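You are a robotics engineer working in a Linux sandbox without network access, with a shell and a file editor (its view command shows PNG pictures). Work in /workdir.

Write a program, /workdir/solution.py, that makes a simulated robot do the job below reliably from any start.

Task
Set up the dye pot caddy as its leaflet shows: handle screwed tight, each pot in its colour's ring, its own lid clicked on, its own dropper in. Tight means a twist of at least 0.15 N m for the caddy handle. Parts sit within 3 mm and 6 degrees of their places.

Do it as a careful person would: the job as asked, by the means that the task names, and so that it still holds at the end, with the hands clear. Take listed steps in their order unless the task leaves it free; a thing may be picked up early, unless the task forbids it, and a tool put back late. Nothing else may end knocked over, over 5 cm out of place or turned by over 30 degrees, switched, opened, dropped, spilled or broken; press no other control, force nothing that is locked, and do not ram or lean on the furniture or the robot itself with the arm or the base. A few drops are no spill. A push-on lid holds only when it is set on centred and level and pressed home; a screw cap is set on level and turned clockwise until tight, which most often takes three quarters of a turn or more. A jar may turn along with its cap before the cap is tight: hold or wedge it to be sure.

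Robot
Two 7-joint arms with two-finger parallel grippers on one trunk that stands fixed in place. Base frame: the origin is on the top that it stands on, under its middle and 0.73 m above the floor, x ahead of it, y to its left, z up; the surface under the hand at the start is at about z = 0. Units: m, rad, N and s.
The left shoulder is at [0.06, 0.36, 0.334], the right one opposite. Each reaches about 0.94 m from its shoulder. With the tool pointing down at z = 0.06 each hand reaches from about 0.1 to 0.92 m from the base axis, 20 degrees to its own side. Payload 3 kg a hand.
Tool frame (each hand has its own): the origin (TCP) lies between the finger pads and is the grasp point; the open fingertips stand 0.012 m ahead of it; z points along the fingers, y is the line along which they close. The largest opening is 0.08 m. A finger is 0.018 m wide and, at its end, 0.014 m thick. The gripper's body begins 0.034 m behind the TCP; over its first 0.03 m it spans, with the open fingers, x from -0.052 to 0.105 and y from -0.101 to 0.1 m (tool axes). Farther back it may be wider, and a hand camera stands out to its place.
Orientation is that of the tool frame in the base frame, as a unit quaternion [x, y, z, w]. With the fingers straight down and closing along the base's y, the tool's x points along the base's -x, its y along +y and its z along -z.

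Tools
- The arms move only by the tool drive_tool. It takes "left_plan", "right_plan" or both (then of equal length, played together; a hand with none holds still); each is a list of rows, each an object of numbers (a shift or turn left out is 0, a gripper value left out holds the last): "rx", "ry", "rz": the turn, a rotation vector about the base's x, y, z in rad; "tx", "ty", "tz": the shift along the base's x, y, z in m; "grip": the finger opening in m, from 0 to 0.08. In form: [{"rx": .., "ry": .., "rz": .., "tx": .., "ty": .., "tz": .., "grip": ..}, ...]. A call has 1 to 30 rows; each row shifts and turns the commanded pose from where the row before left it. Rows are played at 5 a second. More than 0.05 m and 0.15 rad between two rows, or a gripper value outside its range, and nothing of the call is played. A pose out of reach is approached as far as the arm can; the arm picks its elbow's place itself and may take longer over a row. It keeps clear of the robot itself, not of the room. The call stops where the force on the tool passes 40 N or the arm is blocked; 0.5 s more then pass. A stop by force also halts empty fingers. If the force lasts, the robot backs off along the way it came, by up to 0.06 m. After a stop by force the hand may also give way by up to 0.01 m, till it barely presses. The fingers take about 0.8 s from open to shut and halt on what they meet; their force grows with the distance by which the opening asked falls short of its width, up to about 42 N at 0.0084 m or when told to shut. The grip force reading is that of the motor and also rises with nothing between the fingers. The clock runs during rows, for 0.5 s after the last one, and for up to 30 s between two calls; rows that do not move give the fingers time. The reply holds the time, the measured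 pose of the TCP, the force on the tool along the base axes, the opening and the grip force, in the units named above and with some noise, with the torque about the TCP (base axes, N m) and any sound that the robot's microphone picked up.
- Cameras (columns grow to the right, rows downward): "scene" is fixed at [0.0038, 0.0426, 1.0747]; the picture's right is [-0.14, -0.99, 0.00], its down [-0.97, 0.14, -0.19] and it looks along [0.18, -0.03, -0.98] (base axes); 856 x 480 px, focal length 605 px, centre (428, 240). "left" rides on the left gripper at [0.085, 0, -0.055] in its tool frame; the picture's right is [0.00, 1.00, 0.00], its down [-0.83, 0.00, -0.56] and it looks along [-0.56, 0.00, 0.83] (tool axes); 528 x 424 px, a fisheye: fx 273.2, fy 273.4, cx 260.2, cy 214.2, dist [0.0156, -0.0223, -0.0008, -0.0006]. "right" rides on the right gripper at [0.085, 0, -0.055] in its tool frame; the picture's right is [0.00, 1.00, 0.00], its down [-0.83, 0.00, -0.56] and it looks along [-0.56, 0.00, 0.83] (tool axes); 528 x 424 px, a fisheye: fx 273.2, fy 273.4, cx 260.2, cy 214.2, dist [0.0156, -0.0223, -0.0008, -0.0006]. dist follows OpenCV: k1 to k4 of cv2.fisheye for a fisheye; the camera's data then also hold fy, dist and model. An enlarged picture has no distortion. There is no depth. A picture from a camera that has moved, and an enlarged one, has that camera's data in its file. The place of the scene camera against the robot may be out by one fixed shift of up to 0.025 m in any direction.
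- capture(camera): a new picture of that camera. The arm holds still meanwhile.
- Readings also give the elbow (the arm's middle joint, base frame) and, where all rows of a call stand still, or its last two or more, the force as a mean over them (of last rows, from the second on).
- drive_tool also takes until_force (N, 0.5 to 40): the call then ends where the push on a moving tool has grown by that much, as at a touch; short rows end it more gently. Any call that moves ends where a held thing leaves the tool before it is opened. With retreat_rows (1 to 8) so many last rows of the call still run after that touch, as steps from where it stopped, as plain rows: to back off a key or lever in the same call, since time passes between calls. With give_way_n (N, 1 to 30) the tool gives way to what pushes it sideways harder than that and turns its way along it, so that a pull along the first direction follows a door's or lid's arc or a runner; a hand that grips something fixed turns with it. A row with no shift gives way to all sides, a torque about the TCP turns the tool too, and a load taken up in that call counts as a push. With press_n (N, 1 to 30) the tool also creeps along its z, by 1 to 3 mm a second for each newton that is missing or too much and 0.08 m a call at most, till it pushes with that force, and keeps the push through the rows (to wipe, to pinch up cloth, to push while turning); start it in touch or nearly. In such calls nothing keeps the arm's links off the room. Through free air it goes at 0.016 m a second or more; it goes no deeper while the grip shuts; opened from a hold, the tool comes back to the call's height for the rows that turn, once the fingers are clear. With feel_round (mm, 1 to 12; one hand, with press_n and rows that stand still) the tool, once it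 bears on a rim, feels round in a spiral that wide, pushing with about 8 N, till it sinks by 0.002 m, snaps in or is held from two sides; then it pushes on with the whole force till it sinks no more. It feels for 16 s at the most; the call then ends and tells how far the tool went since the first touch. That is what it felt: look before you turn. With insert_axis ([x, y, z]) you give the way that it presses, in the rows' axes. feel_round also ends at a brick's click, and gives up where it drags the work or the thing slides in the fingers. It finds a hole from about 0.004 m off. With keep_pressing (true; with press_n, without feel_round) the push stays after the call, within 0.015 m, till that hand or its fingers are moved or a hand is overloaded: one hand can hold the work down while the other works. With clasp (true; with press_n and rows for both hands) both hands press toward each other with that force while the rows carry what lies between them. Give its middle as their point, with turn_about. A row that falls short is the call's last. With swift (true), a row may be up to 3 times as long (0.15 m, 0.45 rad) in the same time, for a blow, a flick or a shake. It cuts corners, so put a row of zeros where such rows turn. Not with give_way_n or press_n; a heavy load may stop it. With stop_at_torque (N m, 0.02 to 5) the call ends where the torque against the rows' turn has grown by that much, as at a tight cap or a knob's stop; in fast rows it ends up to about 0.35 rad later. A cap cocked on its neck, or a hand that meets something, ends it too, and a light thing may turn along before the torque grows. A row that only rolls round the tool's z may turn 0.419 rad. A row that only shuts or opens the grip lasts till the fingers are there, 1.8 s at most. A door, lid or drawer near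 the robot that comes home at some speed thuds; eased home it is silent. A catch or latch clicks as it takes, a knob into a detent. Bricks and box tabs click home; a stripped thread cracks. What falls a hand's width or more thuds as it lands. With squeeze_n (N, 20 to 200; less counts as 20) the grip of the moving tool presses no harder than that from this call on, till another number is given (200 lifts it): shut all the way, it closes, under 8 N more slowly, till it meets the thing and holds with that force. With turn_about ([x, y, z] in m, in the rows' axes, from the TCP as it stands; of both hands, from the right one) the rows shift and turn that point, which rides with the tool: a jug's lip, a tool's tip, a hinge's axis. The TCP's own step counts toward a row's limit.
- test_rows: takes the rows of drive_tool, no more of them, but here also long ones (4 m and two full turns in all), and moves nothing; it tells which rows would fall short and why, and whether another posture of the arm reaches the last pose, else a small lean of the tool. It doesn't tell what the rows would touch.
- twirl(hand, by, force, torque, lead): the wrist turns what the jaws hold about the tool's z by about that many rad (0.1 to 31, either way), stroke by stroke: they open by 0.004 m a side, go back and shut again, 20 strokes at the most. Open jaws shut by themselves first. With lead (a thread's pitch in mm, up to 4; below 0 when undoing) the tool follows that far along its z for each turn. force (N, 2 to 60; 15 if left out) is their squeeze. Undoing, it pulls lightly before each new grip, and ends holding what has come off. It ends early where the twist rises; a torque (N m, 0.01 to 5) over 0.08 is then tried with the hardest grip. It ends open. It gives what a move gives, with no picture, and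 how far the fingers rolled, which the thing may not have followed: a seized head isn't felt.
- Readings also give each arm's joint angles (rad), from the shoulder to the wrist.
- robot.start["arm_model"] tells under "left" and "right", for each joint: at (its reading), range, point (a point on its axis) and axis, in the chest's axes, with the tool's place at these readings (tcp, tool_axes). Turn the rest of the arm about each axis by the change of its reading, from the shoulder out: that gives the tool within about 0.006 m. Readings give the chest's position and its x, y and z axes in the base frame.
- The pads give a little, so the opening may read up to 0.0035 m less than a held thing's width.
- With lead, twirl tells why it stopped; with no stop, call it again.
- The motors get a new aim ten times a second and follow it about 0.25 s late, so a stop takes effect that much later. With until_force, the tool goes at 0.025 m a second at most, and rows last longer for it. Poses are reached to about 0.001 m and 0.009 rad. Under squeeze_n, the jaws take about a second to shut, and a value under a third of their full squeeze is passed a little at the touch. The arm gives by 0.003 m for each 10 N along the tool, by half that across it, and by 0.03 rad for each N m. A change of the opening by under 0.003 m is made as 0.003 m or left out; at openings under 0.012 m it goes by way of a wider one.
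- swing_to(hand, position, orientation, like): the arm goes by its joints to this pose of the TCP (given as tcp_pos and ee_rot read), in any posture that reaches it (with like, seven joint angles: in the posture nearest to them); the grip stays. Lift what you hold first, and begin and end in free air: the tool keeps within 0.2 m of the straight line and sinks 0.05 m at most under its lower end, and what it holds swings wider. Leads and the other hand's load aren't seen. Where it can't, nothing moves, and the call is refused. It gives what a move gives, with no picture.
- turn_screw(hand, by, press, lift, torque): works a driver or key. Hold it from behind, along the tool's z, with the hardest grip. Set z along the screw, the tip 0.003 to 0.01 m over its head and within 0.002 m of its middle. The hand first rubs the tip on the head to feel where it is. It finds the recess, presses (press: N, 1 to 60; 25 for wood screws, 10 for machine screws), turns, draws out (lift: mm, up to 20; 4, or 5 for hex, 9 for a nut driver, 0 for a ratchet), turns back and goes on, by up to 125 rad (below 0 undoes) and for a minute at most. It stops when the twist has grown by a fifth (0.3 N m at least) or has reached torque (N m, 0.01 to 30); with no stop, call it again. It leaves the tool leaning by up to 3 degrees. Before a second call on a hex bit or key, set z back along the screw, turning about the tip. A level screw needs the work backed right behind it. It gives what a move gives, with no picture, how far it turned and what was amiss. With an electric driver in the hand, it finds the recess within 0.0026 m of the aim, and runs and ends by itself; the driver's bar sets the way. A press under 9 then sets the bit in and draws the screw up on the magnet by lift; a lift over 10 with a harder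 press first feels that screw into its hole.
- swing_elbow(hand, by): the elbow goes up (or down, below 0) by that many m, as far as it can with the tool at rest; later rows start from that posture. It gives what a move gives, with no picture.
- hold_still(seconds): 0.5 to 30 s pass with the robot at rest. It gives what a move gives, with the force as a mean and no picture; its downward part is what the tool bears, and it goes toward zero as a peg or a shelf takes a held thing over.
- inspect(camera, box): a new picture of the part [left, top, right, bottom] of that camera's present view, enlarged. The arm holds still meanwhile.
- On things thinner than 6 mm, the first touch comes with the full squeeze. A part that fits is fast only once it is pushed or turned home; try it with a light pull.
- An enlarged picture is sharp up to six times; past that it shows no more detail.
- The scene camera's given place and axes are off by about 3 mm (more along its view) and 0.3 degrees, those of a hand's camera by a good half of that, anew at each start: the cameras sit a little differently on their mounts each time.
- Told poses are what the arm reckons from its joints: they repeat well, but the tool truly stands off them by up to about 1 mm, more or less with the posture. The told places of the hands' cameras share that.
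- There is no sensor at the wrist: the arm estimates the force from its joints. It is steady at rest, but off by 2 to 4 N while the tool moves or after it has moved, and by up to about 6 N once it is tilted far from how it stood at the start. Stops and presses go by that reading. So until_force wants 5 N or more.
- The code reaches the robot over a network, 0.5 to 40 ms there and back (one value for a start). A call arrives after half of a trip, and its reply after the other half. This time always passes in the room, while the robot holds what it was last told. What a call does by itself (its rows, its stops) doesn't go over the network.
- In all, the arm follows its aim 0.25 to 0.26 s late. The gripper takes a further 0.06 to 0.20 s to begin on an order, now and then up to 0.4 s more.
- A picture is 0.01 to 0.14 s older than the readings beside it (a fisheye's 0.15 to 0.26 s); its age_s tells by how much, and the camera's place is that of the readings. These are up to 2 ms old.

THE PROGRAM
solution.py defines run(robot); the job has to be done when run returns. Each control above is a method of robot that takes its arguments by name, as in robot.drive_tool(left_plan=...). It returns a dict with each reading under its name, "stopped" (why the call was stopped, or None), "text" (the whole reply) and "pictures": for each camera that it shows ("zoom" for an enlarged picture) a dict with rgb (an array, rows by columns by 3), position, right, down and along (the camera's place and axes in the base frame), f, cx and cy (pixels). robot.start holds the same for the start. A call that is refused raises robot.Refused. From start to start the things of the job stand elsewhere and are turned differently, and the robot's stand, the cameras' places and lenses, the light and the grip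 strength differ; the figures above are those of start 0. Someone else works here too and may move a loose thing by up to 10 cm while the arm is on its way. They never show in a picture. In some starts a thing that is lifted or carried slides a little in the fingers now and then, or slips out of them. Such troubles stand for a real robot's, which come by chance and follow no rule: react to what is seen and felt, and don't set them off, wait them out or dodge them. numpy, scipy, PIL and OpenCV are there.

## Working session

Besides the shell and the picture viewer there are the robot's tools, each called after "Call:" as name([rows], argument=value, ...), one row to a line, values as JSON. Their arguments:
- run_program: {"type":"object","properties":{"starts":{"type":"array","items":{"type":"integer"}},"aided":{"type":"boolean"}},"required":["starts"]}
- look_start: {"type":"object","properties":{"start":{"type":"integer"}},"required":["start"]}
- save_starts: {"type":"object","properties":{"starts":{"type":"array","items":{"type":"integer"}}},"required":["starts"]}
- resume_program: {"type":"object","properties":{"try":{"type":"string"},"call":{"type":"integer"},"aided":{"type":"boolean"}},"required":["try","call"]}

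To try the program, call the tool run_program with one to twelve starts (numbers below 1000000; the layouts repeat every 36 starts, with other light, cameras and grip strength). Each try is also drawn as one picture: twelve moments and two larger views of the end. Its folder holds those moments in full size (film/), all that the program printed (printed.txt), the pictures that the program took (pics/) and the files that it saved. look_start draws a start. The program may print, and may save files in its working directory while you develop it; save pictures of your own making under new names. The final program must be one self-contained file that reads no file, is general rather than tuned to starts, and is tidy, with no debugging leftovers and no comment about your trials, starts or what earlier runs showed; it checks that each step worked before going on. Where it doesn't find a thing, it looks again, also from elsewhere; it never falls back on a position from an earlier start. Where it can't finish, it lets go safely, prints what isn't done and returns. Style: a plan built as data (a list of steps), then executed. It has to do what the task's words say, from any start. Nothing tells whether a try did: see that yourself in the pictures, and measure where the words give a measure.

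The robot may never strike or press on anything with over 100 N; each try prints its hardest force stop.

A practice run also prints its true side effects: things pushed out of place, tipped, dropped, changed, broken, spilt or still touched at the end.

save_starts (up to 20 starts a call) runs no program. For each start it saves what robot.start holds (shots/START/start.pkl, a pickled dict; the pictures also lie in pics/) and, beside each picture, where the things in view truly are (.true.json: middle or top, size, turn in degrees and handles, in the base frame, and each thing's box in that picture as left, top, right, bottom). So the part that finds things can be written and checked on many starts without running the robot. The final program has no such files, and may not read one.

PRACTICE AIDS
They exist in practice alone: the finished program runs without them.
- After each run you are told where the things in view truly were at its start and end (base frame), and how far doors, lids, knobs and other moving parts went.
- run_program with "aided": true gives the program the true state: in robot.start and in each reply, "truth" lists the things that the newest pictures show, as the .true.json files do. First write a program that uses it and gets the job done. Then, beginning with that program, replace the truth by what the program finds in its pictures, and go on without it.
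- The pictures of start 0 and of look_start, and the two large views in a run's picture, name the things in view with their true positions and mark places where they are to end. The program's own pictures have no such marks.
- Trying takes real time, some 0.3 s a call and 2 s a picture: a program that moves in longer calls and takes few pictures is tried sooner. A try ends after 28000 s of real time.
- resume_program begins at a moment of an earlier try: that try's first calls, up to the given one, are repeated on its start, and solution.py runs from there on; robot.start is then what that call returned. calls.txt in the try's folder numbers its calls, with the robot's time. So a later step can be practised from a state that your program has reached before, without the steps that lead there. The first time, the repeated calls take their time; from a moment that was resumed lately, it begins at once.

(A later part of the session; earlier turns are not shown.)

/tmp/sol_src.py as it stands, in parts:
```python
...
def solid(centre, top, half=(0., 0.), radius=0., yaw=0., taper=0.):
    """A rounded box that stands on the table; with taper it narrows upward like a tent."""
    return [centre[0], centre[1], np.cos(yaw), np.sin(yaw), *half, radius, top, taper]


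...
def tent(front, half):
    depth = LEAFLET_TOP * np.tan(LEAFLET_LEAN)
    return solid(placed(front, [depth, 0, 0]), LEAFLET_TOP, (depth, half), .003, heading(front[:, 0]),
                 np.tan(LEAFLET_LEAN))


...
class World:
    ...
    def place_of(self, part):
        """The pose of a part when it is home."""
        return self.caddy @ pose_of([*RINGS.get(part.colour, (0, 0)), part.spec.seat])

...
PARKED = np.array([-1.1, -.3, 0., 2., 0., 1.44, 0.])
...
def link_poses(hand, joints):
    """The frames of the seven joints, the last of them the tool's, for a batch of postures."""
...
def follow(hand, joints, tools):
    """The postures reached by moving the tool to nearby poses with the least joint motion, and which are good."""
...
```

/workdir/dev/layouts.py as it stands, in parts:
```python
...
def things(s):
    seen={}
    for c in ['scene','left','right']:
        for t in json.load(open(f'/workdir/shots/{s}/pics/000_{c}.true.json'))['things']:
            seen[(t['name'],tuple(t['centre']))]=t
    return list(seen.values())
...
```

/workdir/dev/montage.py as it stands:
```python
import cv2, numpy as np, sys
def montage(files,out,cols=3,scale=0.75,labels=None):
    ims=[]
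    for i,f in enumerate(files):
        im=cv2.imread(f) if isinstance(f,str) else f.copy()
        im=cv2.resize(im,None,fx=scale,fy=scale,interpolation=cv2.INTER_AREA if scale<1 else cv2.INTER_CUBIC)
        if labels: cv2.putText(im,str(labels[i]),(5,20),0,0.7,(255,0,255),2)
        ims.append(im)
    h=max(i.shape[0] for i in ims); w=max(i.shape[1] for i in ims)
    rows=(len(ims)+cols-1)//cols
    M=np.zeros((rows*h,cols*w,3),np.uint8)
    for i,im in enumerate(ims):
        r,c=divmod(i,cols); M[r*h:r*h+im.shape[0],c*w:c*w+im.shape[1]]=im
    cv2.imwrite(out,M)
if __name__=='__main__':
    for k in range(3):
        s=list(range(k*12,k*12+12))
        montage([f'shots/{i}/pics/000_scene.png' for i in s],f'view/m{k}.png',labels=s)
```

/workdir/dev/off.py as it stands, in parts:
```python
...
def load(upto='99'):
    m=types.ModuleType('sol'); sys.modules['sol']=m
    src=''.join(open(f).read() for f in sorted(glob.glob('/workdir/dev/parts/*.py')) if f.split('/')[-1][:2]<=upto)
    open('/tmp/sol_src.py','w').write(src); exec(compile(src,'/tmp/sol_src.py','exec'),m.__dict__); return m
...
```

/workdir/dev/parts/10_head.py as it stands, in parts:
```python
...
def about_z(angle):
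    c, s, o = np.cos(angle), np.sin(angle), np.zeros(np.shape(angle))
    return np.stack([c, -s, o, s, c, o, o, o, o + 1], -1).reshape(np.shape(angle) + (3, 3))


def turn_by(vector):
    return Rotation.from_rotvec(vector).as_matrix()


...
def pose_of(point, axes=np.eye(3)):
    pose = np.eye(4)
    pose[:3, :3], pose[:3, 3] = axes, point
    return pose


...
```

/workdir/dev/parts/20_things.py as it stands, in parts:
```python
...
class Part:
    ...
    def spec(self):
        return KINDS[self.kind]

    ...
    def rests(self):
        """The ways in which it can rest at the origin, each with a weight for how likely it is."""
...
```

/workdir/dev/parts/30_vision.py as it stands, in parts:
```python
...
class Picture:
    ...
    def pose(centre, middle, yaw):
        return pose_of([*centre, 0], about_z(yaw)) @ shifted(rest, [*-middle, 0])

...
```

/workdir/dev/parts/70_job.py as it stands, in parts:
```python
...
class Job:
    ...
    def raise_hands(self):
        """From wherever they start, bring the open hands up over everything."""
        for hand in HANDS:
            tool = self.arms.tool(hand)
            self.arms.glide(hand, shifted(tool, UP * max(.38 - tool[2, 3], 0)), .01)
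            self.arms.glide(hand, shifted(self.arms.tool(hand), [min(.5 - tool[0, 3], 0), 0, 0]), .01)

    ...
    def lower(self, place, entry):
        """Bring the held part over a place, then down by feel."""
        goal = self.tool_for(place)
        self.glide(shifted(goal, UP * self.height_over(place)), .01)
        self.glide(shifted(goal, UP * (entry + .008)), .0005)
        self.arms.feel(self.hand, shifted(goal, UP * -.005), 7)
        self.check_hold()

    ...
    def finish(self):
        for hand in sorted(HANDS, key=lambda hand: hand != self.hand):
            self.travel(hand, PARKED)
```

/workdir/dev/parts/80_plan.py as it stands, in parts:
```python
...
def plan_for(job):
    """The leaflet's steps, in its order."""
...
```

```bash
cd /workdir && cat dev/parts/60_motion.py dev/parts/70_job.py dev/parts/80_plan.py
```

```text
# ---------------------------------------------------------------------------------- planning moves

@dataclass
class Stance:
    """A way to bring the tool to a part or a place: it swings to a look-out and goes straight on from there."""
    hand: str
    path: np.ndarray        # tool poses from the look-out to the contact
    joints: np.ndarray      # posture at the look-out
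    cost: float


def tool_pose(point, yaw, tilt):
    """Fingers down, then tilted (above 0 the camera rises) and turned."""
    return pose_of(point, about_z(yaw) @ FINGERS_DOWN @ about_y(tilt))


def path_to(contact, rise, aside=0.):
    """Poses from a look-out down to the contact; aside takes the look-out away from its camera's side."""
    away = np.cross(contact[:3, 1], UP) * aside
    return np.array([shifted(contact, UP * rise * share + away * out)
                     for share, out in ((1, 1), (1, 0), (.6, 0), (.25, 0), (0, 0))])


def grasp_of(part, pose, yaw, tilt):
    point = placed(pose, UP * part.spec.grip)
    point[2] = max(point[2], part.spec.ledge + (pose[2, 3] if part.spec.ledge else 0)
                   + .0135 * np.cos(tilt) + .009 * abs(np.sin(tilt)))
    return tool_pose(point, heading(pose[:, 2]) if lean_of(pose) > 45 * DEG else yaw, tilt)


def placing_paths(part, in_hand, place):
    """Paths that stand a held part on a place, with a look-out from which the part hides nothing of it."""
    from_part = np.linalg.inv(in_hand)
    eye, rise = placed(from_part, CAMERA), max(LOOK_OUT - place[2, 3] - from_part[2, 3], .06)
    out, (radius, low) = length(eye[:2]), part.spec.profile[0]
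    drop = eye[2] + rise - (part.spec.entry - part.spec.seat)
    aside = np.clip(out + RING_RADIUS - drop * (out - radius - .006) / max(eye[2] - low, .01), 0, .07)
    return np.array([path_to(pose_of(place[:3, 3], about_z(yaw)) @ from_part, rise, aside) for yaw in YAWS])


def stances(room, room_to_arrive, paths):
    """The feasible ways to follow one of these paths, the best first."""
    hand = room.hand
    paths = paths[room.of_hand(paths[:, -1]) > TIGHT]
    options = []
    for number, path in enumerate(paths):
        found = postures(hand, path[-1])
        found = found[np.argsort(strain(found))]
        for _ in range(3):
            if len(found):
                options.append((number, found[0]))
                found = found[length(found - found[0]) > .7]
    if not options:
        return []
    paths, joints = paths[[number for number, _ in options]], np.array([posture for _, posture in options])
    good, clear, worst = np.ones(len(joints), bool), 1., 0.
    for tools in paths.swapaxes(0, 1)[::-1]:
        joints, reached = follow(hand, joints, tools)
        good, clear, worst = good & reached, np.minimum(clear, room.of_arm(joints)), np.maximum(worst, strain(joints))
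    good &= (clear > TIGHT) & (room_to_arrive.of_arm(joints) > .012)
    costs = worst + 2 * ramp(clear, .025, TIGHT) ** 2
    return [Stance(hand, paths[k], joints[k], costs[k]) for k in np.argsort(costs) if good[k]]


def swing_is_clear(room, a, b, margin):
    """Whether the arm can go evenly by its joints from a to b, within the bounds that a swing has."""
    coarse = np.linspace(a, b, 9)
    tools = link_poses(room.hand, coarse)[6]
    points, line = tools[:, :3, 3], tools[-1, :3, 3] - tools[0, :3, 3]
    along = np.clip((points - points[0]) @ line / (line @ line + 1e-9), 0, 1)
    if (length(points - points[0] - along[:, None] * line).max() > .16
            or points[:, 2].min() < points[[0, -1], 2].min() - .035
            or tools[:, 2, 2].max() > tools[[0, -1], 2, 2].max() + .3):
        return False
    way = length(np.diff(points, axis=0)).sum() + .12 * np.abs(b - a)[4:].sum()
    return all(room.of_arm(joints).min() > margin for joints in (coarse, np.linspace(a, b, 2 + int(way / .015))))


def route(room, start, goal):
    """Postures to swing through from start to goal, clear of everything."""
    hand, ends = room.hand, np.array([start, goal])
    margin = min(.025, room.of_arm(ends).min() - .003)
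    nodes, raised = list(ends), ends
    for _ in range(3):
        raised, reached = follow(hand, raised, link_poses(hand, raised)[6] + pose_of(UP * .06) - np.eye(4))
        nodes += list(raised[reached])
    random = np.random.default_rng(0)
    between = start + random.random((80, 1)) * (goal - start)
    high = np.c_[between[:, 0] + between[:, 2], np.tile(PARKED[1:6], (80, 1)), between[:, 6]]
    more = between + random.random((80, 1)) * (high - between) + random.normal(0, .2, (80, 7))
    more = more[within_limits(more)]
    nodes = np.r_[nodes, more[room.of_arm(more) > margin + .01][:45]]
    costs = length((nodes[:, None] - nodes) * [1, 1, 1, 1, .5, .5, .3]) + .4
    queue, came_from = [(0., 0., 0, 0)], {}
    while queue and 1 not in came_from:
        _, cost, node, before = heapq.heappop(queue)
        if node not in came_from and (node == 0 or swing_is_clear(room, nodes[before], nodes[node], margin)):
            came_from[node] = before
            for after in set(range(len(nodes))) - set(came_from):
                total = cost + costs[node, after]
                heapq.heappush(queue, (total + (costs[after, 1] if after != 1 else 0), total, after, node))
    if 1 not in came_from:
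        raise Blocked('there is no clear way for the arm')
    way = [1]
    while came_from[way[0]] != 0:
        way.insert(0, came_from[way[0]])
    return nodes[way]


# ------------------------------------------------------------------------------ the robot's controls

class Arms:
    """The robot's calls, and the readings that they last gave."""

    def __init__(self, robot):
        self.robot, self.now, self.heard, self.cameras = robot, robot.start, [], {}

    def call(self, name, **arguments):
        try:
            reply = getattr(self.robot, name)(**arguments)
        except self.robot.Refused as refusal:
            raise Blocked(f'{name} was refused: {refusal}') from None
        if 'left_tcp_pos' in reply:
            self.now = reply
        if reply.get('heard'):
            self.heard.append(str(reply['heard']))
        return reply

    def tool(self, hand):
        return pose_of(self.now[hand + '_tcp_pos'], Rotation.from_quat(self.now[hand + '_ee_rot']).as_matrix())

    def joints(self, hand):
        return np.array(self.now[hand + '_joint angles'])

    def gap(self, hand):
        return self.now[hand + '_finger_gap']

    def push(self, hand):
        """How hard the tool presses down."""
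        return self.now[hand + '_force'][2]

    def rows_to(self, hand, goal, step=.03):
        tool = self.tool(hand)
        move = np.r_[goal[:3, 3] - tool[:3, 3], turn_between(tool, goal)]
        count = int(min(27, 1 + max(length(move[:3]) / step, length(move[3:]) / .08)))
        return [dict(zip(('tx', 'ty', 'tz', 'rx', 'ry', 'rz'), map(float, move / count)))] * count

    def drive(self, hand, rows, **options):
        """Play rows; tells why they were stopped, if they were."""
        return self.call('drive_tool', **{hand + '_plan': rows}, **options)['stopped']

    def miss(self, hand, goal):
        """How far the tool is from a pose, a turn counted at the end of a held part."""
        tool = self.tool(hand)
        return max(length(goal[:3, 3] - tool[:3, 3]), .06 * length(turn_between(tool, goal)))

    def glide(self, hand, goal, within=.003):
        """Move the tool straight to a pose through free air."""
        for _ in range(3):
            if self.miss(hand, goal) < within:
                return
            stopped = self.drive(hand, self.rows_to(hand, goal) + [{}] * 3)
            if stopped:
                raise Trouble(stopped)
        if self.miss(hand, goal) > .003:
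            raise Blocked('the arm falls short')

    def feel(self, hand, goal, force):
        """Move the tool slowly toward a pose till it meets something."""
        return self.drive(hand, self.rows_to(hand, goal, .004) + [{}] * 2, until_force=force)

    def press(self, hand, force, **options):
        return self.drive(hand, [{}] * 6, press_n=force, insert_axis=[0, 0, -1], **options)

    def ease(self, hand):
        """Take the load off a tool that presses down."""
        if self.push(hand) > 5:
            self.drive(hand, [{'tz': .0003 * (self.push(hand) - 2)}, {}, {}])

    def grip(self, hand, gap, **options):
        if abs(self.gap(hand) - gap) > .003:
            self.drive(hand, [{'grip': gap}, {}], **options)

    def swing(self, hand, joints):
        goal = link_poses(hand, joints)[6, 0]
        stopped = self.call('swing_to', hand=hand, position=goal[:3, 3].tolist(), like=joints.tolist(),
                            orientation=Rotation.from_matrix(goal[:3, :3]).as_quat().tolist())['stopped']
        if stopped:
            raise Trouble(stopped)

    def picture(self, hand, of=None):
        """A new picture: the whole view, or enlarged round some points. The first one calibrates the camera."""
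        if of is None:
            self.call('hold_still', seconds=.5)
            data = self.call('capture', camera=hand)['pictures'][hand]
        else:
            data = self.call('inspect', camera=hand, box=self.box_round(hand, of))['pictures']['zoom']
        tool, gap = self.tool(hand), self.gap(hand)
        if hand not in self.cameras:
            white = white_of(data['rgb'])
            first = Picture(data, white, tool, gap)
            self.cameras[hand] = first, white, eye_error_of([first])
        _, white, eye_error = self.cameras[hand]
        return Picture(data, white, tool, gap, eye_error)

    def box_round(self, hand, points):
        first = self.cameras[hand][0]
        pixels = first.project(placed(first.tool @ np.linalg.inv(self.tool(hand)), points))
        half = np.clip(np.ptp(pixels, axis=0).max() / 2 + 15, 60, 190)
        middle = np.clip((pixels.min(0) + pixels.max(0)) / 2, half, first.size - half)
        return [int(edge) for edge in (*middle - half, *middle + half)]


# ----------------------------------------------------------------------------------------- the job

def circles_of(model, pose):
    return np.concatenate([placed(pose @ offset, surface(profile)[2][:, ::6]).reshape(-1, 3) for _, profile, offset in model])


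class Job:
    """The skills that the steps of the plan are made of."""

    def __init__(self, robot):
        self.arms, self.world = Arms(robot), World()
        self.hand = HANDS[0]                # the hand at work; the other one is parked
        self.held = self.in_hand = None     # the part in that hand, and its pose in the tool's frame
        self.failed = []                    # postures that the robot would not go on from
        self.fresh = False                  # nothing has been touched since the last survey

    # Getting about

    def room(self, hand, gap, but=(), load=None, parked=True):
        other = PARKED if parked else self.arms.joints(HANDS[1 - HANDS.index(hand)])
        return Room(hand, self.world.solids(but), other, gap, *([load_balls(*load)] if load else []))

    def travel(self, hand, goal):
        """Swing an arm to a posture, round everything that is known."""
        for _ in range(6):
            if np.abs(self.arms.joints(hand) - goal).max() < .03:
                return
            load = (self.held, self.in_hand) if self.held and hand == self.hand else None
            room = self.room(hand, self.arms.gap(hand), load=load, parked=False)
            for joints in route(room, self.arms.joints(hand), goal):
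                self.arms.swing(hand, joints)
                self.check_hold()
                if np.abs(self.arms.joints(hand) - joints).max() > .2:
                    break
            else:
                return
        raise Blocked('the arm does not take the posture asked for')

    def use(self, hand):
        self.travel(HANDS[1 - HANDS.index(hand)], PARKED)
        self.hand = hand

    def take_stance(self, options, opening=None):
        """Go to the look-out of the best stance that the robot can carry through."""
        def cost(stance):
            return stance.cost + .1 * length((stance.joints - self.arms.joints(stance.hand)) * [1, 1, 1, 1, 1, 1, .5])

        for stance in sorted(options, key=cost):
            if any(hand == stance.hand and length(joints - stance.joints) < .5 for hand, joints in self.failed):
                continue
            try:
                self.use(stance.hand)
                if opening:
                    self.arms.grip(self.hand, opening)
                self.travel(self.hand, stance.joints)
                self.check_path(stance.path)
                return stance
            except Blocked:
                self.failed.append((stance.hand, stance.joints))
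        raise Blocked('no posture of the arms reaches it')

    def check_path(self, path):
        tool = self.arms.tool(self.hand)
        shifts = np.diff(np.r_[[tool[:3, 3]], path[:, :3, 3]], axis=0)
        rows = [dict(zip(('tx', 'ty', 'tz'), map(float, shift))) for shift in shifts]
        if self.arms.call('test_rows', **{self.hand + '_plan': rows}).get(self.hand + ' hand would fall short'):
            raise Blocked('the arm would fall short')

    def check_hold(self):
        if self.held and self.arms.gap(self.hand) < self.held.spec.width / 2:
            part, self.held = self.held, None
            raise Trouble(f'the {part} slipped out of the fingers')

    def glide(self, goal, within=.003):
        try:
            self.arms.glide(self.hand, goal, within)
        finally:
            self.check_hold()

    # Looking

    def raise_hands(self):
        """From wherever they start, bring the open hands up over everything."""
        for hand in HANDS:
            tool = self.arms.tool(hand)
            self.arms.glide(hand, shifted(tool, UP * max(.38 - tool[2, 3], 0)), .01)
            self.arms.glide(hand, shifted(self.arms.tool(hand), [min(.5 - tool[0, 3], 0), 0, 0]), .01)

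    def survey(self, views=VIEWS):
        """Look over the whole table with both hands and find everything."""
        pictures = []
        for hand in sorted(HANDS, key=lambda hand: hand != self.hand):
            self.use(hand)
            self.arms.grip(hand, .08)
            room = self.room(hand, .08)
            for point, yaw, tilt in views:
                found = postures(hand, mirrored(hand, tool_pose(point, yaw * DEG, tilt * DEG)))
                found = found[room.of_arm(found) > .03] if len(found) else found
                if len(found):
                    self.travel(hand, found[np.argmin(strain(found))])
                    pictures.append(self.arms.picture(hand))
        self.world.read(pictures)
        self.fresh = True

    def check_surroundings(self):
        """Make sure that nothing has been put under the hand since the last survey."""
        if self.fresh:
            return
        picture, known = self.arms.picture(self.hand), self.world.solids()
        colours = [colour for colour in COLOURS if not self.held or colour != self.held.colour]
< truncated lines 324-337 >
...[0][1] + part.spec.height) / 2) * [1, 1, 0]
            guesses.append(pose_of(2 * middle, about_z(np.pi)) @ pose)
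        fits = [fit([picture], part.model, guess, spread, CLOSE_REACHES) for guess in guesses]
        scores = [agreement(picture, part.model, pose, .0007) for pose in fits]
        if max(scores) < .5:
            raise Trouble(f'the {part} is not where it was')
        part.pose = fits[np.argmax(scores)]
        return length(part.pose[:3, 3] - pose[:3, 3])

    def look_in_hand(self, picture):
        """Measure how the held part sits between the fingers; it may have slid or swung there."""
        part, tool = self.held, picture.tool
        best = 0, None
        for freedom, reaches in ((1, CLOSE_REACHES[1:]), (6, CLOSE_REACHES)):
            ways = np.kron(np.eye(2), tool[:3, :3]) * [.001, .0003, .001, .004, .012, 0] * [freedom, 1, freedom, 1, freedom, 1]
            pose = fit([picture], part.model, tool @ self.in_hand, ways, reaches, tool[:3, 3])
            score = agreement(picture, part.model, pose, .0005) - .1 * (freedom > 1)
            best = max(best, (score, pose), key=lambda one: one[0])
        if best[0] > .4:
            self.in_hand = np.linalg.inv(tool) @ best[1]

    def look_at_place(self, part):
        """Measure the place where the held part is to go, and the part itself in the same picture."""
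        world, held = self.world, self.arms.tool(self.hand) @ self.in_hand
        model = world.caddy_model(COLOURS if part.kind == 'handle' else [part.colour])
        picture = self.arms.picture(self.hand, np.r_[circles_of(model, world.caddy), circles_of(part.model, held)[:27]])
        if part.kind != 'handle':
            self.look_in_hand(picture)
        spread = [.006, .006, .0003, 0, 0, .05 if part.kind == 'handle' else 0]
        caddy = fit([picture], model, world.caddy, spread, CLOSE_REACHES)
        if agreement(picture, model, caddy, .001) < .4:
            raise Trouble('the caddy is not where it was')
        world.caddy, place = caddy, None
        place = world.place_of(part)
        below = [one for one in world.parts if one.home and one.colour == part.colour]
        if below:
            top = fit([picture], below[-1].model, world.place_of(below[-1]), [.001, .001, .0003, 0, 0, 0], (.002, .001))
            place[:2, 3] = top[:2, 3]
        return place

    # Choosing how

    def picking(self, part, hand, tilt):
        yaws = YAWS[:1] if part.lying else YAWS
        paths = np.array([path_to(grasp_of(part, part.pose, yaw, tilt), .08) for yaw in yaws])
        return stances(self.room(hand, part.spec.opening, [part]), self.room(hand, part.spec.opening), paths)

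    def placing(self, part, hand, in_hand, place):
        below = [one for one in self.world.parts if one.home and one.colour == part.colour]
        return stances(self.room(hand, part.spec.opening, [part] + below),
                       self.room(hand, part.spec.width, [part], (part, in_hand)), placing_paths(part, in_hand, place))

    def free_spots(self, part):
        """Places on the table to stand a part on for a while, the roomiest first."""
        points = np.array([(x, y, .01) for x in np.arange(.22, .56, .02) for y in np.arange(-.46, .47, .02)])
        room = distance_to(self.world.solids([part]), points)
        worth = np.minimum(room, .13) - .15 * length((points - [.38, 0, 0]) * [1, .3, 0])
        spots = []
        for point, free in zip(points[np.argsort(-worth)], room[np.argsort(-worth)]):
            if free > .05 and all(length(point[:2] - spot[:2, 3]) > .09 for spot in spots):
                spots.append(pose_of(point * [1, 1, 0]))
        return spots[:6]

    def ways_to(self, part, places, steepest):
        """Stances for taking a part so that it can then be stood on one of these places."""
        found = []
        for tilt in LYING_TILTS if part.lying else TILTS:
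            penalty = .5 * ((tilt - (45 if part.lying else 0)) / 20) ** 2
            in_hand = np.linalg.inv(grasp_of(part, part.pose, 0, tilt * DEG)) @ part.pose
            if in_hand[2, 2] > -np.cos(steepest * DEG) or penalty > min([one.cost for one in found], default=np.inf):
                continue
            for hand in HANDS:
                picks = self.picking(part, hand, tilt * DEG)
                ends = (self.placing(part, hand, in_hand, place) for place in places if picks)
                for end in itertools.islice(filter(None, ends), 1):
                    extra = penalty + end[0].cost + .3 * (hand != self.hand)
                    found += [Stance(hand, pick.path, pick.joints, pick.cost + extra) for pick in picks]
        return found

    # Handling

    def take(self, part, options):
        """Pick a part up. Gives False, with empty hands, if it lies otherwise than was thought."""
        arms, spec = self.arms, part.spec
        stance = self.take_stance(options, spec.opening)
        self.check_surroundings()
        if self.look_at(part) > .015:
            return False
        tool = stance.path[-1]
        tilt = np.arctan2(tool[2, 0], -tool[2, 2])
        grasp = grasp_of(part, part.pose, heading(tool[:, 1]) - np.pi / 2, tilt)
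        self.fresh = False
        self.glide(shifted(grasp, UP * .045), .001)
        for _ in range(2):
            if arms.miss(self.hand, grasp) > .003:
                arms.feel(self.hand, grasp, 9)
        if arms.miss(self.hand, grasp) > .003:
            raise Trouble(f'the fingers met something on the way to the {part}')
        self.glide(grasp, .001)
        in_hand = np.linalg.inv(arms.tool(self.hand)) @ part.pose
        arms.grip(self.hand, 0, squeeze_n=spec.squeeze)
        if abs(arms.gap(self.hand) - spec.width) > .004:
            arms.grip(self.hand, spec.opening)
            raise Trouble(f'the fingers did not close on the {part}')
        in_hand[1, 3] -= placed(in_hand, UP * spec.grip)[1]
        self.held, self.in_hand, part.pose = part, in_hand, None
        self.glide(shifted(grasp, UP * .08))
        self.look_in_hand(arms.picture(self.hand, circles_of(part.model, arms.tool(self.hand) @ in_hand)))
        return True

    def tool_for(self, place):
        """The tool's pose, turned no more than needed, that stands the held part upright on a place."""
        now = self.arms.tool(self.hand) @ self.in_hand
        upright = turn_by(np.cross(now[:3, 2], UP) / np.sinc(lean_of(now) / np.pi)) @ now[:3, :3]
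        return pose_of(place[:3, 3], upright) @ np.linalg.inv(self.in_hand)

    def height_over(self, place):
        return (self.arms.tool(self.hand) @ self.in_hand)[2, 3] - place[2, 3]

    def lower(self, place, entry):
        """Bring the held part over a place, then down by feel."""
        goal = self.tool_for(place)
        self.glide(shifted(goal, UP * self.height_over(place)), .01)
        self.glide(shifted(goal, UP * (entry + .008)), .0005)
        self.arms.feel(self.hand, shifted(goal, UP * -.005), 7)
        self.check_hold()

    def let_go(self):
        """Open the fingers and rise straight off the part."""
        part, self.held = self.held, None
        self.arms.ease(self.hand)
        tool = self.arms.tool(self.hand)
        self.arms.grip(self.hand, part.spec.opening)
        self.glide(shifted(tool, UP * .08))

    def put_aside(self):
        """Stand the held part on a free spot of the table."""
        part = self.held
        for spot in self.free_spots(part):
            options = self.placing(part, self.hand, self.in_hand, spot)
            if options:
                self.take_stance(options)
                self.check_surroundings()
                self.look_in_hand(self.arms.picture(self.hand, circles_of(part.model, self.arms.tool(self.hand) @ self.in_hand)))
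                self.lower(spot, .004)
                if self.height_over(spot) > .004:
                    self.arms.feel(self.hand, shifted(self.tool_for(spot), UP * -.005), 9)
                part.pose = pose_of((self.arms.tool(self.hand) @ self.in_hand)[:3, 3] * [1, 1, 0])
                return self.let_go()
        raise Blocked(f'there is no room to put the {part} down')

    def fetch(self, part):
        """Get a part into a hand that can bring it home, by way of a free spot where that is needed."""
        for _ in range(5):
            if part.pose is None:
                raise Trouble(f'the {part} is not in sight')
            options = self.ways_to(part, [self.world.place_of(part)], 15 if part.kind == 'handle' else 55)
            direct = options and (part.kind == 'dropper' or min(one.cost for one in options) < 7)
            if not direct and part.kind != 'dropper':
                options = self.ways_to(part, self.free_spots(part), 70)
            if self.take(part, options):
                if direct:
                    return
                self.put_aside()
        raise Blocked(f'the {part} cannot be taken so that it fits its place')

    def seat(self, part, place):
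        """Push the held part home and tell whether it is."""
        arms = self.arms

        def home():
            self.check_hold()
            return any('snap' in sound for sound in arms.heard) if part.kind == 'lid' else self.height_over(place) < .0035

        arms.heard.clear()
        self.lower(place, part.spec.entry - part.spec.seat)
        pushes = [(18, {}), (27, {})] if part.kind == 'lid' else [(7, {})]
        for force, options in pushes + [(pushes[0][0], {'feel_round': 5})]:
            if not home():
                arms.press(self.hand, force, **options)
        return home()

    # The steps

    def fit_part(self, part):
        if self.held is not part:
            self.fetch(part)
        for _ in range(2):
            self.take_stance(self.placing(part, self.hand, self.in_hand, self.world.place_of(part)))
            self.check_surroundings()
            place = self.look_at_place(part)
            self.fresh = False
            if self.seat(part, place):
                part.home = True
                return self.let_go()
            self.glide(shifted(self.tool_for(place), UP * (part.spec.entry - part.spec.seat + .06)))
        raise Trouble(f'the {part} does not go home')

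    def tighten(self, handle):
        arms, world = self.arms, self.world
        handle.pose = world.place_of(handle)
        options = self.picking(handle, 'left', 0) + self.picking(handle, 'right', 0)
        stance = self.take_stance([Stance(one.hand, one.path, one.joints, one.cost + .3 * (one.hand != self.hand))
                                   for one in options], handle.spec.opening)
        model = world.caddy_model()
        picture = arms.picture(self.hand, circles_of(model, world.caddy))
        world.caddy = fit([picture], model, world.caddy, [.006, .006, .0003, 0, 0, .05], CLOSE_REACHES)
        if agreement(picture, model, world.caddy, .001) < .4:
            raise Trouble('the caddy is not where it was')
        knob = placed(world.place_of(handle), UP * (handle.spec.grip - .003))
        self.glide(pose_of(knob + UP * .04, stance.path[-1, :3, :3]), .001)
        arms.feel(self.hand, pose_of(knob, stance.path[-1, :3, :3]), 9)
        room, sign, turned, tight = self.room(self.hand, .05, [handle]), 1 if self.hand == 'right' else -1, 0., 0
        arms.grip(self.hand, .05)
        while tight < 2:
            if turned > 40:
                raise Trouble('the handle turns and turns without getting tight')
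            if not tight:
                self.roll(self.free_turn(room, -sign), .4)
            self.glide(tool_pose(knob, heading(arms.tool(self.hand)[:, 1]) - np.pi / 2, 0), .0005)
            arms.grip(self.hand, 0, squeeze_n=handle.spec.squeeze)
            if abs(arms.gap(self.hand) - handle.spec.width) > .004:
                raise Trouble('the fingers did not close on the handle')
            arms.press(self.hand, 12)
            before = arms.joints(self.hand)
            stopped = self.roll(-min(self.free_turn(room, sign), 1. if tight else 4.5), .06 if tight else .25,
                                press_n=12, stop_at_torque=.3)
            turned += abs(arms.joints(self.hand) - before)[6]
            tight = tight + 1 if stopped and 'torque' in stopped else 0
            arms.ease(self.hand)
            arms.grip(self.hand, .05)
        self.glide(shifted(arms.tool(self.hand), UP * .08))

    def free_turn(self, room, sign):
        """How far the last joint can turn one way."""
        turns = np.arange(.1, 5, .1)
        joints = self.arms.joints(self.hand) + np.outer(turns * sign, np.eye(7)[6])
        free = (room.of_arm(joints) > .008) & (joints[:, 6] > LOWEST[6] + .3) & (joints[:, 6] < HIGHEST[6] - .3)
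        return .1 * np.cumprod(free).sum()

    def roll(self, angle, step, **options):
        count = int(min(28, 1 + abs(angle) / step))
        return self.arms.drive(self.hand, [{'rz': float(angle / count)}] * count + [{}], **options)

    def recover(self):
        """After trouble: rise, put down what is held, and look at everything again."""
        tool = self.arms.tool(self.hand)
        if not self.held:
            self.arms.grip(self.hand, max(self.arms.gap(self.hand), .04))
        self.glide(shifted(tool, UP * np.clip(LOOK_OUT - tool[2, 3], 0, .08)), .01)
        if self.held:
            self.fresh = True
            self.put_aside()
        self.survey()

    def finish(self):
        for hand in sorted(HANDS, key=lambda hand: hand != self.hand):
            self.travel(hand, PARKED)


# ---------------------------------------------------------------------------------------- the plan

@dataclass(eq=False)
class Step:
    words: str
    action: object
    part: Part
    needs: list         # the steps that have to be done first
    done: bool = False


def plan_for(job):
    """The leaflet's steps, in its order."""
    handle = job.world.handle
    plan = [Step('stand the handle on its stud', job.fit_part, handle, [])]
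    plan.append(Step('screw the handle tight', job.tighten, handle, plan[:]))
    for kind, words in (('pot', 'set the {} in its ring'), ('lid', 'click the {} on'), ('dropper', 'put the {} in')):
        for colour in COLOURS:
            part = job.world.part(kind, colour)
            plan.append(Step(words.format(part), job.fit_part, part, [one for one in plan if one.part.colour == colour]))
    return plan


def execute(job, step):
    for attempt in range(ATTEMPTS):
        try:
            if attempt:
                job.recover()
            step.action(step.part)
            return True
        except Trouble as trouble:
            print(f'{step.words}: {trouble}')
    return False


def run(robot):
    job = Job(robot)
    plan = plan_for(job)
    job.raise_hands()
    job.survey()
    for step in plan:
        step.done = all(need.done for need in step.needs) and execute(job, step)
    job.finish()
    for step in plan:
        if not step.done:
            print('NOT DONE:', step.words)
    if all(step.done for step in plan):
        print('The caddy is set up.')
```

```bash
cd /workdir && sed -n 100,135p dev/parts/70_job.py; cat dev/off.py
```

```text
                    self.travel(hand, found[np.argmin(strain(found))])
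                    pictures.append(self.arms.picture(hand))
        self.world.read(pictures)
        self.fresh = True

    def check_surroundings(self):
        """Make sure that nothing has been put under the hand since the last survey."""
        if self.fresh:
            return
        picture, known = self.arms.picture(self.hand), self.world.solids()
        colours = [colour for colour in COLOURS if not self.held or colour != self.held.colour]
        rows, columns = np.nonzero(strange_pixels(picture, [one for one in known if one[7] < 1], colours))
        points = picture.on_level(np.c_[columns, rows], .03)
        if (length((points - picture.tool[:3, 3])[:, :2]) < .15).sum() > 250:
            raise Trouble('something has been moved')

    def look_at(self, part):
        """Measure a loose part from close by."""
        pose = part.pose
        picture = self.arms.picture(self.hand, circles_of(part.model, pose))
        lean = .03 if part.kind == 'dropper' else 0
        spread = [.006, .006, .0003, lean, lean, .1 if part.lying else 0]
        guesses = [pose]
        if part.lying:
            middle = placed(pose, UP * (part.spec.profile[0][1] + part.spec.height) / 2) * [1, 1, 0]
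            guesses.append(pose_of(2 * middle, about_z(np.pi)) @ pose)
        fits = [fit([picture], part.model, guess, spread, CLOSE_REACHES) for guess in guesses]
        scores = [agreement(picture, part.model, pose, .0007) for pose in fits]
        if max(scores) < .5:
            raise Trouble(f'the {part} is not where it was')
        part.pose = fits[np.argmax(scores)]
        return length(part.pose[:3, 3] - pose[:3, 3])

    def look_in_hand(self, picture):
        """Measure how the held part sits between the fingers; it may have slid or swung there."""
        part, tool = self.held, picture.tool
# offline helpers: load parts as one module + survey pictures
import glob, json, sys, types, cv2, numpy as np
sys.path.insert(0,'/workdir/dev')
from layouts import things
from montage import montage
def load(upto='99'):
    m=types.ModuleType('sol'); sys.modules['sol']=m
    src=''.join(open(f).read() for f in sorted(glob.glob('/workdir/dev/parts/*.py')) if f.split('/')[-1][:2]<=upto)
    open('/tmp/sol_src.py','w').write(src); exec(compile(src,'/tmp/sol_src.py','exec'),m.__dict__); return m
def raw(f):
    d=json.load(open(f[:-4]+'.json')); d['rgb']=cv2.imread(f)[...,::-1].copy(); return d
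CAMAX=np.array([[0,1,0],[-.8255,0,-.5644],[-.5644,0,.8255]])
def tool_of(S,d):
    A=np.array([d['right'],d['down'],d['along']]); R=A.T@CAMAX; return S.pose_of(np.array(d['position'])-R@[.085,0,-.055],R)
def picture(S,f,hand=None,gap=.08,**k):
    hand=hand or ('left' if 'left' in f.split('/')[-1] else 'right'); d=raw(f)
    p=S.Picture(d,S.white_of(raw('/'.join(f.split('/')[:-1])+f'/000_{hand}.png')['rgb']),tool_of(S,d),gap,**k); p.rgb=d['rgb']; return p
SURV=(0,1,3,7,9,10,11,13,15,19,21,29)
def survey(S,s): return [picture(S,f) for f in sorted(glob.glob(f'/workdir/runs/013_start{s}/pics/*.png')) if '000_' not in f]
def draw(S,p,items,scale=1):
    im=cv2.resize(p.rgb[...,::-1].copy(),None,fx=scale,fy=scale,interpolation=cv2.INTER_CUBIC)
    for model,pose in items:
        for c,X,N in S.outline(p,model,pose):
            for u in p.project(X): cv2.circle(im,tuple(np.int32(((u+.5)*scale-.5)*16)),int(16*max(.6,.4*scale)),(255,0,255),-1,cv2.LINE_AA,4)
    return im
def calibrated(S,f,hand=None,gap=.08):
    hand=hand or ('left' if 'left' in f.split('/')[-1] else 'right')
    return picture(S,f,hand,gap,eye_error=S.eye_error_of([picture(S,'/'.join(f.split('/')[:-1])+f'/000_{hand}.png')]))
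def survey(S,s): return [calibrated(S,f) for f in sorted(glob.glob(f'/workdir/runs/013_start{s}/pics/*.png')) if '000_' not in f]
```

```bash
cd /workdir && cat dev/layouts.py; cat /tmp/t5.py; ls runs | tail -30
```

```text
import json, numpy as np, cv2, sys
sys.path.insert(0,'dev')
from montage import montage
def things(s):
    seen={}
    for c in ['scene','left','right']:
        for t in json.load(open(f'/workdir/shots/{s}/pics/000_{c}.true.json'))['things']:
            seen[(t['name'],tuple(t['centre']))]=t
    return list(seen.values())
def draw(s):
    S=240; im=np.full((230,320,3),255,np.uint8)
    px=lambda p:(int(160-p[1]*S),int(205-p[0]*S))
    for y in (.36,-.36): cv2.circle(im,px((.06,y)),int(.09*S),(150,150,150),-1)
    cv2.circle(im,px((0,0)),int(.045*S),(0,0,0),-1)
    for t in things(s):
        c=np.array(t['centre'][:2]);a=np.radians(t['yaw']);u=np.array([np.cos(a),np.sin(a)]);v=np.array([-u[1],u[0]])
        n=t['name']
        if n in('dye pot','pot lid','dropper'):
            cv2.circle(im,px(c),int(t['size'][0]/2*S),{'dye pot':(0,0,255),'pot lid':(255,0,0),'dropper':(0,150,0)}[n],-1)
        else:
            sx,sy=t['size'][:2]
            if n=='caddy handle': sx=.134
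            cv2.polylines(im,[np.array([px(c+i*u*sx/2+j*v*sy/2) for i,j in((1,1),(1,-1),(-1,-1),(-1,1))])],True,(0,100,200) if n=='caddy handle' else (0,0,0),1)
    return im
if __name__=='__main__':
    montage([draw(s) for s in range(36)],'view/layouts.png',cols=6,scale=1,labels=list(range(36)))
import sys,time; sys.path.insert(0,'dev')
from off import *
S=load('50'); ims=[]
def plan_view(W,T=()):
    im=np.full((330,640,3),255,np.uint8); px=lambda p:np.int32(np.c_[320-p[:,1]*380,300-p[:,0]*380])
    for one in sorted(W.solids(),key=lambda o:o[7]):
        c=S.corners_of(one,0)[:16]; g=int(np.clip(235-one[7]*1300,60,255)); cv2.fillConvexPoly(im,cv2.convexHull(px(c)),(g,g,g) if one in W.known() else (255,g,g))
    for p in W.parts:
        if p.pose is not None: cv2.circle(im,tuple(px(p.pose[None,:2,3])[0]),4,dict(red=(0,0,255),green=(0,160,0),blue=(255,0,0),yellow=(0,200,255),wood=(40,90,140))[p.colour],-1)
    return im
if __name__=='__main__':
  for s in SURV:
    P=survey(S,s); T=things(s); t0=time.time(); W=S.World(); W.read(P); o=[]
    for p in W.parts:
        n={'handle':'caddy handle','pot':'dye pot','lid':'pot lid','dropper':'dropper'}[p.kind]
        o.append('none' if p.pose is None else '%.0f'%(1e3*min(np.hypot(*(S.placed(p.pose,[0,0,p.spec.height/2])[:2]-t['centre'][:2])) for t in T if t['name']==n))+('L' if p.lying else ''))
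    t=[t for t in T if t['name']=='dye pot caddy leaflet'][0]; h=[t for t in T if t['name']=='caddy handle'][0]
    print(s,*o,'| hyaw %.0f'%((np.degrees(S.heading(W.handle.pose[:,2]))-h['yaw']+180)%360-180),'leaf',((S.placed(W.leaflet,[.0965,0,0])[:2]-t['centre'][:2])*1e3).round(),'%.1f'%(np.degrees(S.heading(W.leaflet[:,0]))-90-t['yaw']),len(W.others),'t %.1f'%(time.time()-t0))
    ims.append(plan_view(W))
  montage(ims,'view/t.png',cols=3,scale=1,labels=SURV)
002_start1
005_start0
006_start0
007_start28
008_start0
009_start0
010_start0
011_start0
012_start0
013_start0
013_start1
013_start10
013_start11
013_start13
013_start15
013_start19
013_start21
013_start29
013_start3
013_start7
013_start9
014_start0
015_start0
016_start0
017_start0
018_start0
019_start0
```

```bash
cd /workdir && cat > dev/fake.py <<'EOF'
# kinematic dry run of the planner on true layouts
import sys,time,pickle; sys.path.insert(0,'/workdir/dev')
from off import *
from scipy.spatial.transform import Rotation
S=load()
EXTRA={3:[('lid',.185,-.352)],9:[('lid',.078,-.195)],11:[('lid',.208,-.444)],15:[('pot',.08,.099),('lid',.151,-.082)],19:[('pot',.072,.132)]}
def true_world(s,W):
    T=things(s); rng=np.random.default_rng(s)
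    g=lambda n:[t for t in T if t['name']==n]
    c=g('pot caddy')[0]; W.caddy=S.pose_of([*c['centre'][:2],0],S.about_z(np.radians(c['yaw'])))
    l=g('dye pot caddy leaflet')[0]; W.leaflet=S.pose_of([l['centre'][0]-.0965,l['centre'][1],0])
    h=g('caddy handle')[0]; a=np.radians(h['yaw'])
    W.handle.pose=S.pose_of([*(np.array(h['centre'][:2])-.067*np.array([np.cos(a),np.sin(a)])),0],S.about_z(a))@list(W.handle.rests())[1][0]
    for kind,n in (('pot','dye pot'),('lid','pot lid'),('dropper','dropper')):
        pts=[t['centre'][:2] for t in g(n)]+[e[1:] for e in EXTRA.get(s,[]) if e[0]==kind]
        for col,p in zip(rng.permutation(S.COLOURS),pts):
            part=W.part(kind,str(col)); part.pose=S.pose_of([*p,part.spec.stands])
    b=g('dropper block')[0]; W.block=S.solid(b['centre'],.04,np.array(b['size'][:2])/2,yaw=np.radians(b['yaw']))
    W.others=[S.tent(S.pose_of(W.leaflet[:3,3]+[0,sd*.7,0]),.4) for sd in (1,-1)]
class FakeArms(S.Arms):
    def __init__(s,start):
        s.q={h:np.array(start[h+'_joint angles']) for h in S.HANDS}; s.g={h:.08 for h in S.HANDS}; s.heard=[]; s.log=[]; s.way=0; s.job=None
    def tool(s,h): return S.link_poses(h,s.q[h])[6,0]
    def joints(s,h): return s.q[h]
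    def gap(s,h): return s.g[h]
    def push(s,h): return 0
    def call(s,n,**k): return {'stopped':None}
    def drive(s,h,rows,**o):
        T=s.tool(h)
        for r in rows:
            T=S.pose_of(T[:3,3]+[r.get(k,0) for k in('tx','ty','tz')],S.turn_by([r.get(k,0) for k in('rx','ry','rz')])@T[:3,:3])
            q,ok=S.follow(h,s.q[h][None],T[None]); s.q[h]=q[0]
            if not ok[0]: s.log.append('short')
            if 'grip' in r: s.g[h]=r['grip'] or s.job.cur.spec.width
        if 'stop_at_torque' in o: return 'torque'
    def swing(s,h,q): s.way+=np.abs(q-s.q[h]).max(); s.q[h]=q; s.log.append('s')
    def picture(s,h,of=None): return None
class FakeJob(S.Job):
    def survey(s,*a,**k):
        W=s.world; rd=W.read; W.read=lambda *a,**k:None
        super().survey(); W.read=rd
    def check_surroundings(s): pass
    def look_at(s,p): return 0
    def look_in_hand(s,p): pass
    def look_at_place(s,p): return s.world.place_of(p)
    def seat(s,p,place): s.lower(place,p.spec.entry-p.spec.seat); return True
    def take(s,part,o):
        r=super().take(part,o); T=s.arms.tool(s.hand); s.notes.append('%s%+.0f'%(s.hand[0],np.degrees(np.arctan2(T[2,0],-T[2,2])))); return r
def dry(s,W=None):
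    start=pickle.load(open(f'/workdir/shots/{s}/start.pkl','rb'))
    class R: pass
    R.start=start; job=FakeJob(R); job.arms=FakeArms(start); job.arms.job=job; job.notes=[]
    t0=time.time(); out=[]
    job.raise_hands(); job.survey()
    if W is None: true_world(s,job.world)
    else: job.world=W
    for st in S.plan_for(job):
        job.cur=st.part; job.notes=[]; t1=time.time()
        if st.action==job.tighten: continue
        if st.part.pose is None: out.append('?'); st.part.home=True; continue
        p0=st.part.pose[:2,3].round(2)
        try: st.action(st.part); out.append(','.join(job.notes))
        except S.Trouble as e:
            out.append(f'[{st.part} {p0}: {e}]'); st.part.home=True; job.held=None
            job.arms.q={h:S.PARKED.copy() for h in S.HANDS}
    job.finish()
    print(s,*out,'| swings',job.arms.log.count('s'),'short',job.arms.log.count('short'),'way %.0f'%job.arms.way,'t %.0f'%(time.time()-t0),flush=True)
if __name__=='__main__':
    for s in map(int,sys.argv[1:]): dry(s)
EOF
timeout 500 python dev/fake.py 0 1
```

```text
0 r+25,r+10 r-10 l-10 l+30 l-10 l-30 l-10 l-10 r-20 r-10 l+10 l-10 l-10 | swings 66 short 0 way 78 t 20
1 [handle [ 0.46 -0.37]: no posture of the arms reaches it] r-10 r-10 r-10 r-10 l-10 [yellow lid [ 0.57 -0.31]: no posture of the arms reaches it] l-10 r-10 l-10 l-10 l-10 r+10 | swings 55 short 0 way 55 t 15
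```

```bash
cd /workdir && export OMP_NUM_THREADS=1 OPENBLAS_NUM_THREADS=1 && (timeout 560 python dev/fake.py $(seq 2 18) > /tmp/a.txt 2>&1 & timeout 560 python dev/fake.py $(seq 19 35) > /tmp/b.txt 2>&1; wait); cat /tmp/a.txt /tmp/b.txt | sed 's/no posture of the arms reaches it/X/g'
```

```text
2 [handle [ 0.38 -0.39]: X] r-10 r-10 [green pot [0.56 0.29]: X] r-10 r-10 l-10 r-20 l-20 l-10 l+10 l+10 l-10 | swings 56 short 0 way 54 t 18
3 [handle [ 0.28 -0.43]: X] r+10 r+10 l+10 l-30 l-0 l-10 [green lid [ 0.18 -0.35]: X] l-10 l+10 l+10 l+10 l-10 | swings 51 short 0 way 50 t 16
4 r+35,l+10 l-20 r-0 [green pot [0.56 0.18]: X] r-10 r-10,l-10 l+10 l-10 ? l+10 l-10 l-10 l-10 | swings 60 short 0 way 57 t 21
5 [handle [ 0.13 -0.15]: X] r+10 r-10 r+10 l-30 [red lid [0.12 0.25]: X] l-10 r+10 r-10 r-10 r-10 r-10 r-10 | swings 54 short 0 way 50 t 14
6 [handle [ 0.43 -0.39]: X] l-30 l-10 r-10 r-10 r-10 r-10 r-10 r-10 r-10 l-10 l-10 l-10 | swings 58 short 0 way 58 t 17
7 [handle [ 0.36 -0.38]: X] r+10 r+10 r-10 [blue pot [0.65 0.27]: X] l+40 l-10 r-10 r+10 r-10 r-10 r-10 r-10 | swings 54 short 0 way 47 t 17
8 [handle [ 0.45 -0.32]: X] l+40 r-10 r+10 r-10 r+10 r+0 r+10 r-10 r-10 l+10 r-10 r-10 | swings 57 short 0 way 48 t 16
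9 r+25,r-10 r-10 r-10 r-10 r+10 l-10 l-10 l-10 r-10 l+10 l+10 l-10 r-10 | swings 67 short 0 way 66 t 16
10 [handle [ 0.43 -0.05]: X] r+10 l-10 r+40 [blue pot [0.53 0.45]: X] [red lid [ 0.5  -0.19]: X] [yellow lid [0.06 0.24]: X] r-0 l+30 l+10 l+10 [green dropper [0.41 0.46]: X] r-10 | swings 56 short 0 way 47 t 19
11 [handle [ 0.53 -0.53]: X] l-10 r+10 [green pot [0.57 0.12]: X] l+10 l-10 r-10 r+40 l-10 l+10 l+10 l+10 l-10 | swings 56 short 0 way 59 t 16
12 [handle [ 0.11 -0.18]: X] r-10 r-10 r-10 l-10 l-10 r-10 r+20 r-30 r-10 r-10 r-10 r-10 | swings 58 short 0 way 53 t 18
13 [handle [ 0.64 -0.21]: X] [red pot [0.58 0.35]: X] r-10 r+20 r-10 l-10 l-10 r-10 r-10 r-10 l+10 l-10 l+20 | swings 58 short 0 way 57 t 17
14 [handle [ 0.27 -0.19]: X] r-10 r-10 r-10 l+20 r-20 l-10 r-10 l-10 l-10 l-10 l-10 l+10 | swings 65 short 0 way 64 t 18
15 [handle [ 0.32 -0.31]: X] r-10 r-20 [green pot [0.54 0.41]: X] r+20 l-10 l-10 [green lid [0.32 0.52]: X] r-0 r-10 r-10 r+10 l+20 | swings 57 short 0 way 47 t 16
16 [handle [ 0.54 -0.44]: X] r-20 l-10 l-10 l-10 l-10 l-10 l-10 l-10 l+10 l+10 l-10 l-10 | swings 56 short 0 way 51 t 14
17 r+25,r+10 l-10 [yellow pot [ 0.54 -0.32]: X] r+10 r+10 r-10 r-10 l-10 [blue lid [0.23 0.34]: X] l+30 l+20 r-10 r-10 | swings 60 short 14 way 57 t 16
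18 [handle [ 0.5  -0.17]: X] l+20 l-10 l+20 r-10 r-10 l-10 [green lid [0.54 0.29]: X] l-20 l+10 l+10 l+10 l-10 | swings 54 short 0 way 51 t 15
19 l+25,l+10 l+10 l+20 r+20 l-20 r+20 [yellow lid [ 0.18 -0.42]: X] r+0 l-10 l-10 l-10 l+10 l+10 | swings 68 short 0 way 66 t 21
20 [handle [ 0.52 -0.37]: X] r-10 [yellow pot [0.53 0.4 ]: X] r-30 l+40 l+20 l-20 r-10 r-10 l-10 l+10 l+0 l+10 | swings 55 short 0 way 53 t 15
21 r+25,l+10 l-10 r-10 [green pot [0.21 0.41]: X] r-10 l+10 l+20 r-20 r-10 l-10 l+10 l+10 l+20 | swings 66 short 0 way 64 t 18
22 [handle [ 0.37 -0.18]: X] l-10 r+10 r+10 r-10 l-20 r-10 r-10 l-20 l-10 l+10 l+10 l+20 | swings 63 short 0 way 50 t 17
23 [handle [ 0.29 -0.19]: X] r-10 l-10 [green pot [ 0.61 -0.29]: X] l-10 l-10 l-10 r-10 r+20 r-10 l+10 l+10 l-10 | swings 55 short 0 way 60 t 17
24 [handle [0.46 0.02]: X] r-20 l-10 l-0 l+10 [red lid [0.56 0.32]: X] l+20 l-0 l-10 l-10 l+10 l+0 l+10 | swings 52 short 0 way 46 t 18
25 [handle [ 0.5  -0.32]: X] r-10 l-20 l+20 l-10 l-10 r-10 l-10 l-10 l-10 l-10 l-10 l-10 | swings 59 short 0 way 52 t 15
26 [handle [ 0.16 -0.15]: X] [red pot [0.48 0.42]: X] l-10 l-10 [blue pot [0.58 0.27]: X] r-10 r-20 r-20 l-10 l+10 l+10 r-10 r-10 | swings 53 short 0 way 49 t 14
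27 [handle [ 0.1  -0.21]: X] r-10 r-10 r-10 l-10 l-10 l-10 r-10 l-10 l-10 l+10 l-10 l-10 | swings 62 short 0 way 57 t 17
28 [handle [ 0.36 -0.28]: X] [red pot [0.53 0.13]: X] r+10 r-10 l+10 r-10 l-20 l-10 l+10 l+10 l+10 l+10 l-10 | swings 55 short 0 way 48 t 15
29 [handle [ 0.37 -0.15]: X] l-10 r-20 r-20 r-10 l-20 [yellow lid [ 0.02 -0.16]: X] [green lid [0.51 0.36]: X] r-10 r-10 r-10 r+10 r-10 | swings 54 short 0 way 47 t 15
30 r+25,r+10 l-10 l+40 r-10 r-10 r-10 r-10 r+40 r-10 l+10 l+10 r-10 r-10 | swings 67 short 0 way 67 t 19
31 [handle [ 0.48 -0.38]: X] l-20 [yellow pot [0.55 0.36]: X] l-10 ? r+40 l-10 r-10 l-20 l-10 l+10 l+10 l+20 | swings 55 short 0 way 52 t 14
32 l+35,r+10 r-10 r-10 r-10 r-10 l+20 l-10 l-10 r-20 l+10 l-10 l-10 l-10 | swings 68 short 0 way 66 t 16
33 [handle [ 0.2  -0.06]: X] r+10 r-10 [green pot [ 0.54 -0.19]: X] r-10 l-10 l-10 r-30 r-10 l+10 l+10 r-10 l+20 | swings 63 short 0 way 59 t 14
34 [handle [ 0.23 -0.3 ]: X] r-10 r-10 r+10 r+20 r-10 r-10 r-10 l-10 l-10 l-10 l+10 l-10 | swings 56 short 0 way 52 t 14
35 r+35,r+10 r-10 [yellow pot [ 0.62 -0.23]: X] r-10 r+10 r+30 [yellow lid [0.57 0.36]: X] r-10 l-20,l+10 l-10 l-10 l-10 l-10 | swings 56 short 0 way 48 t 16
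```

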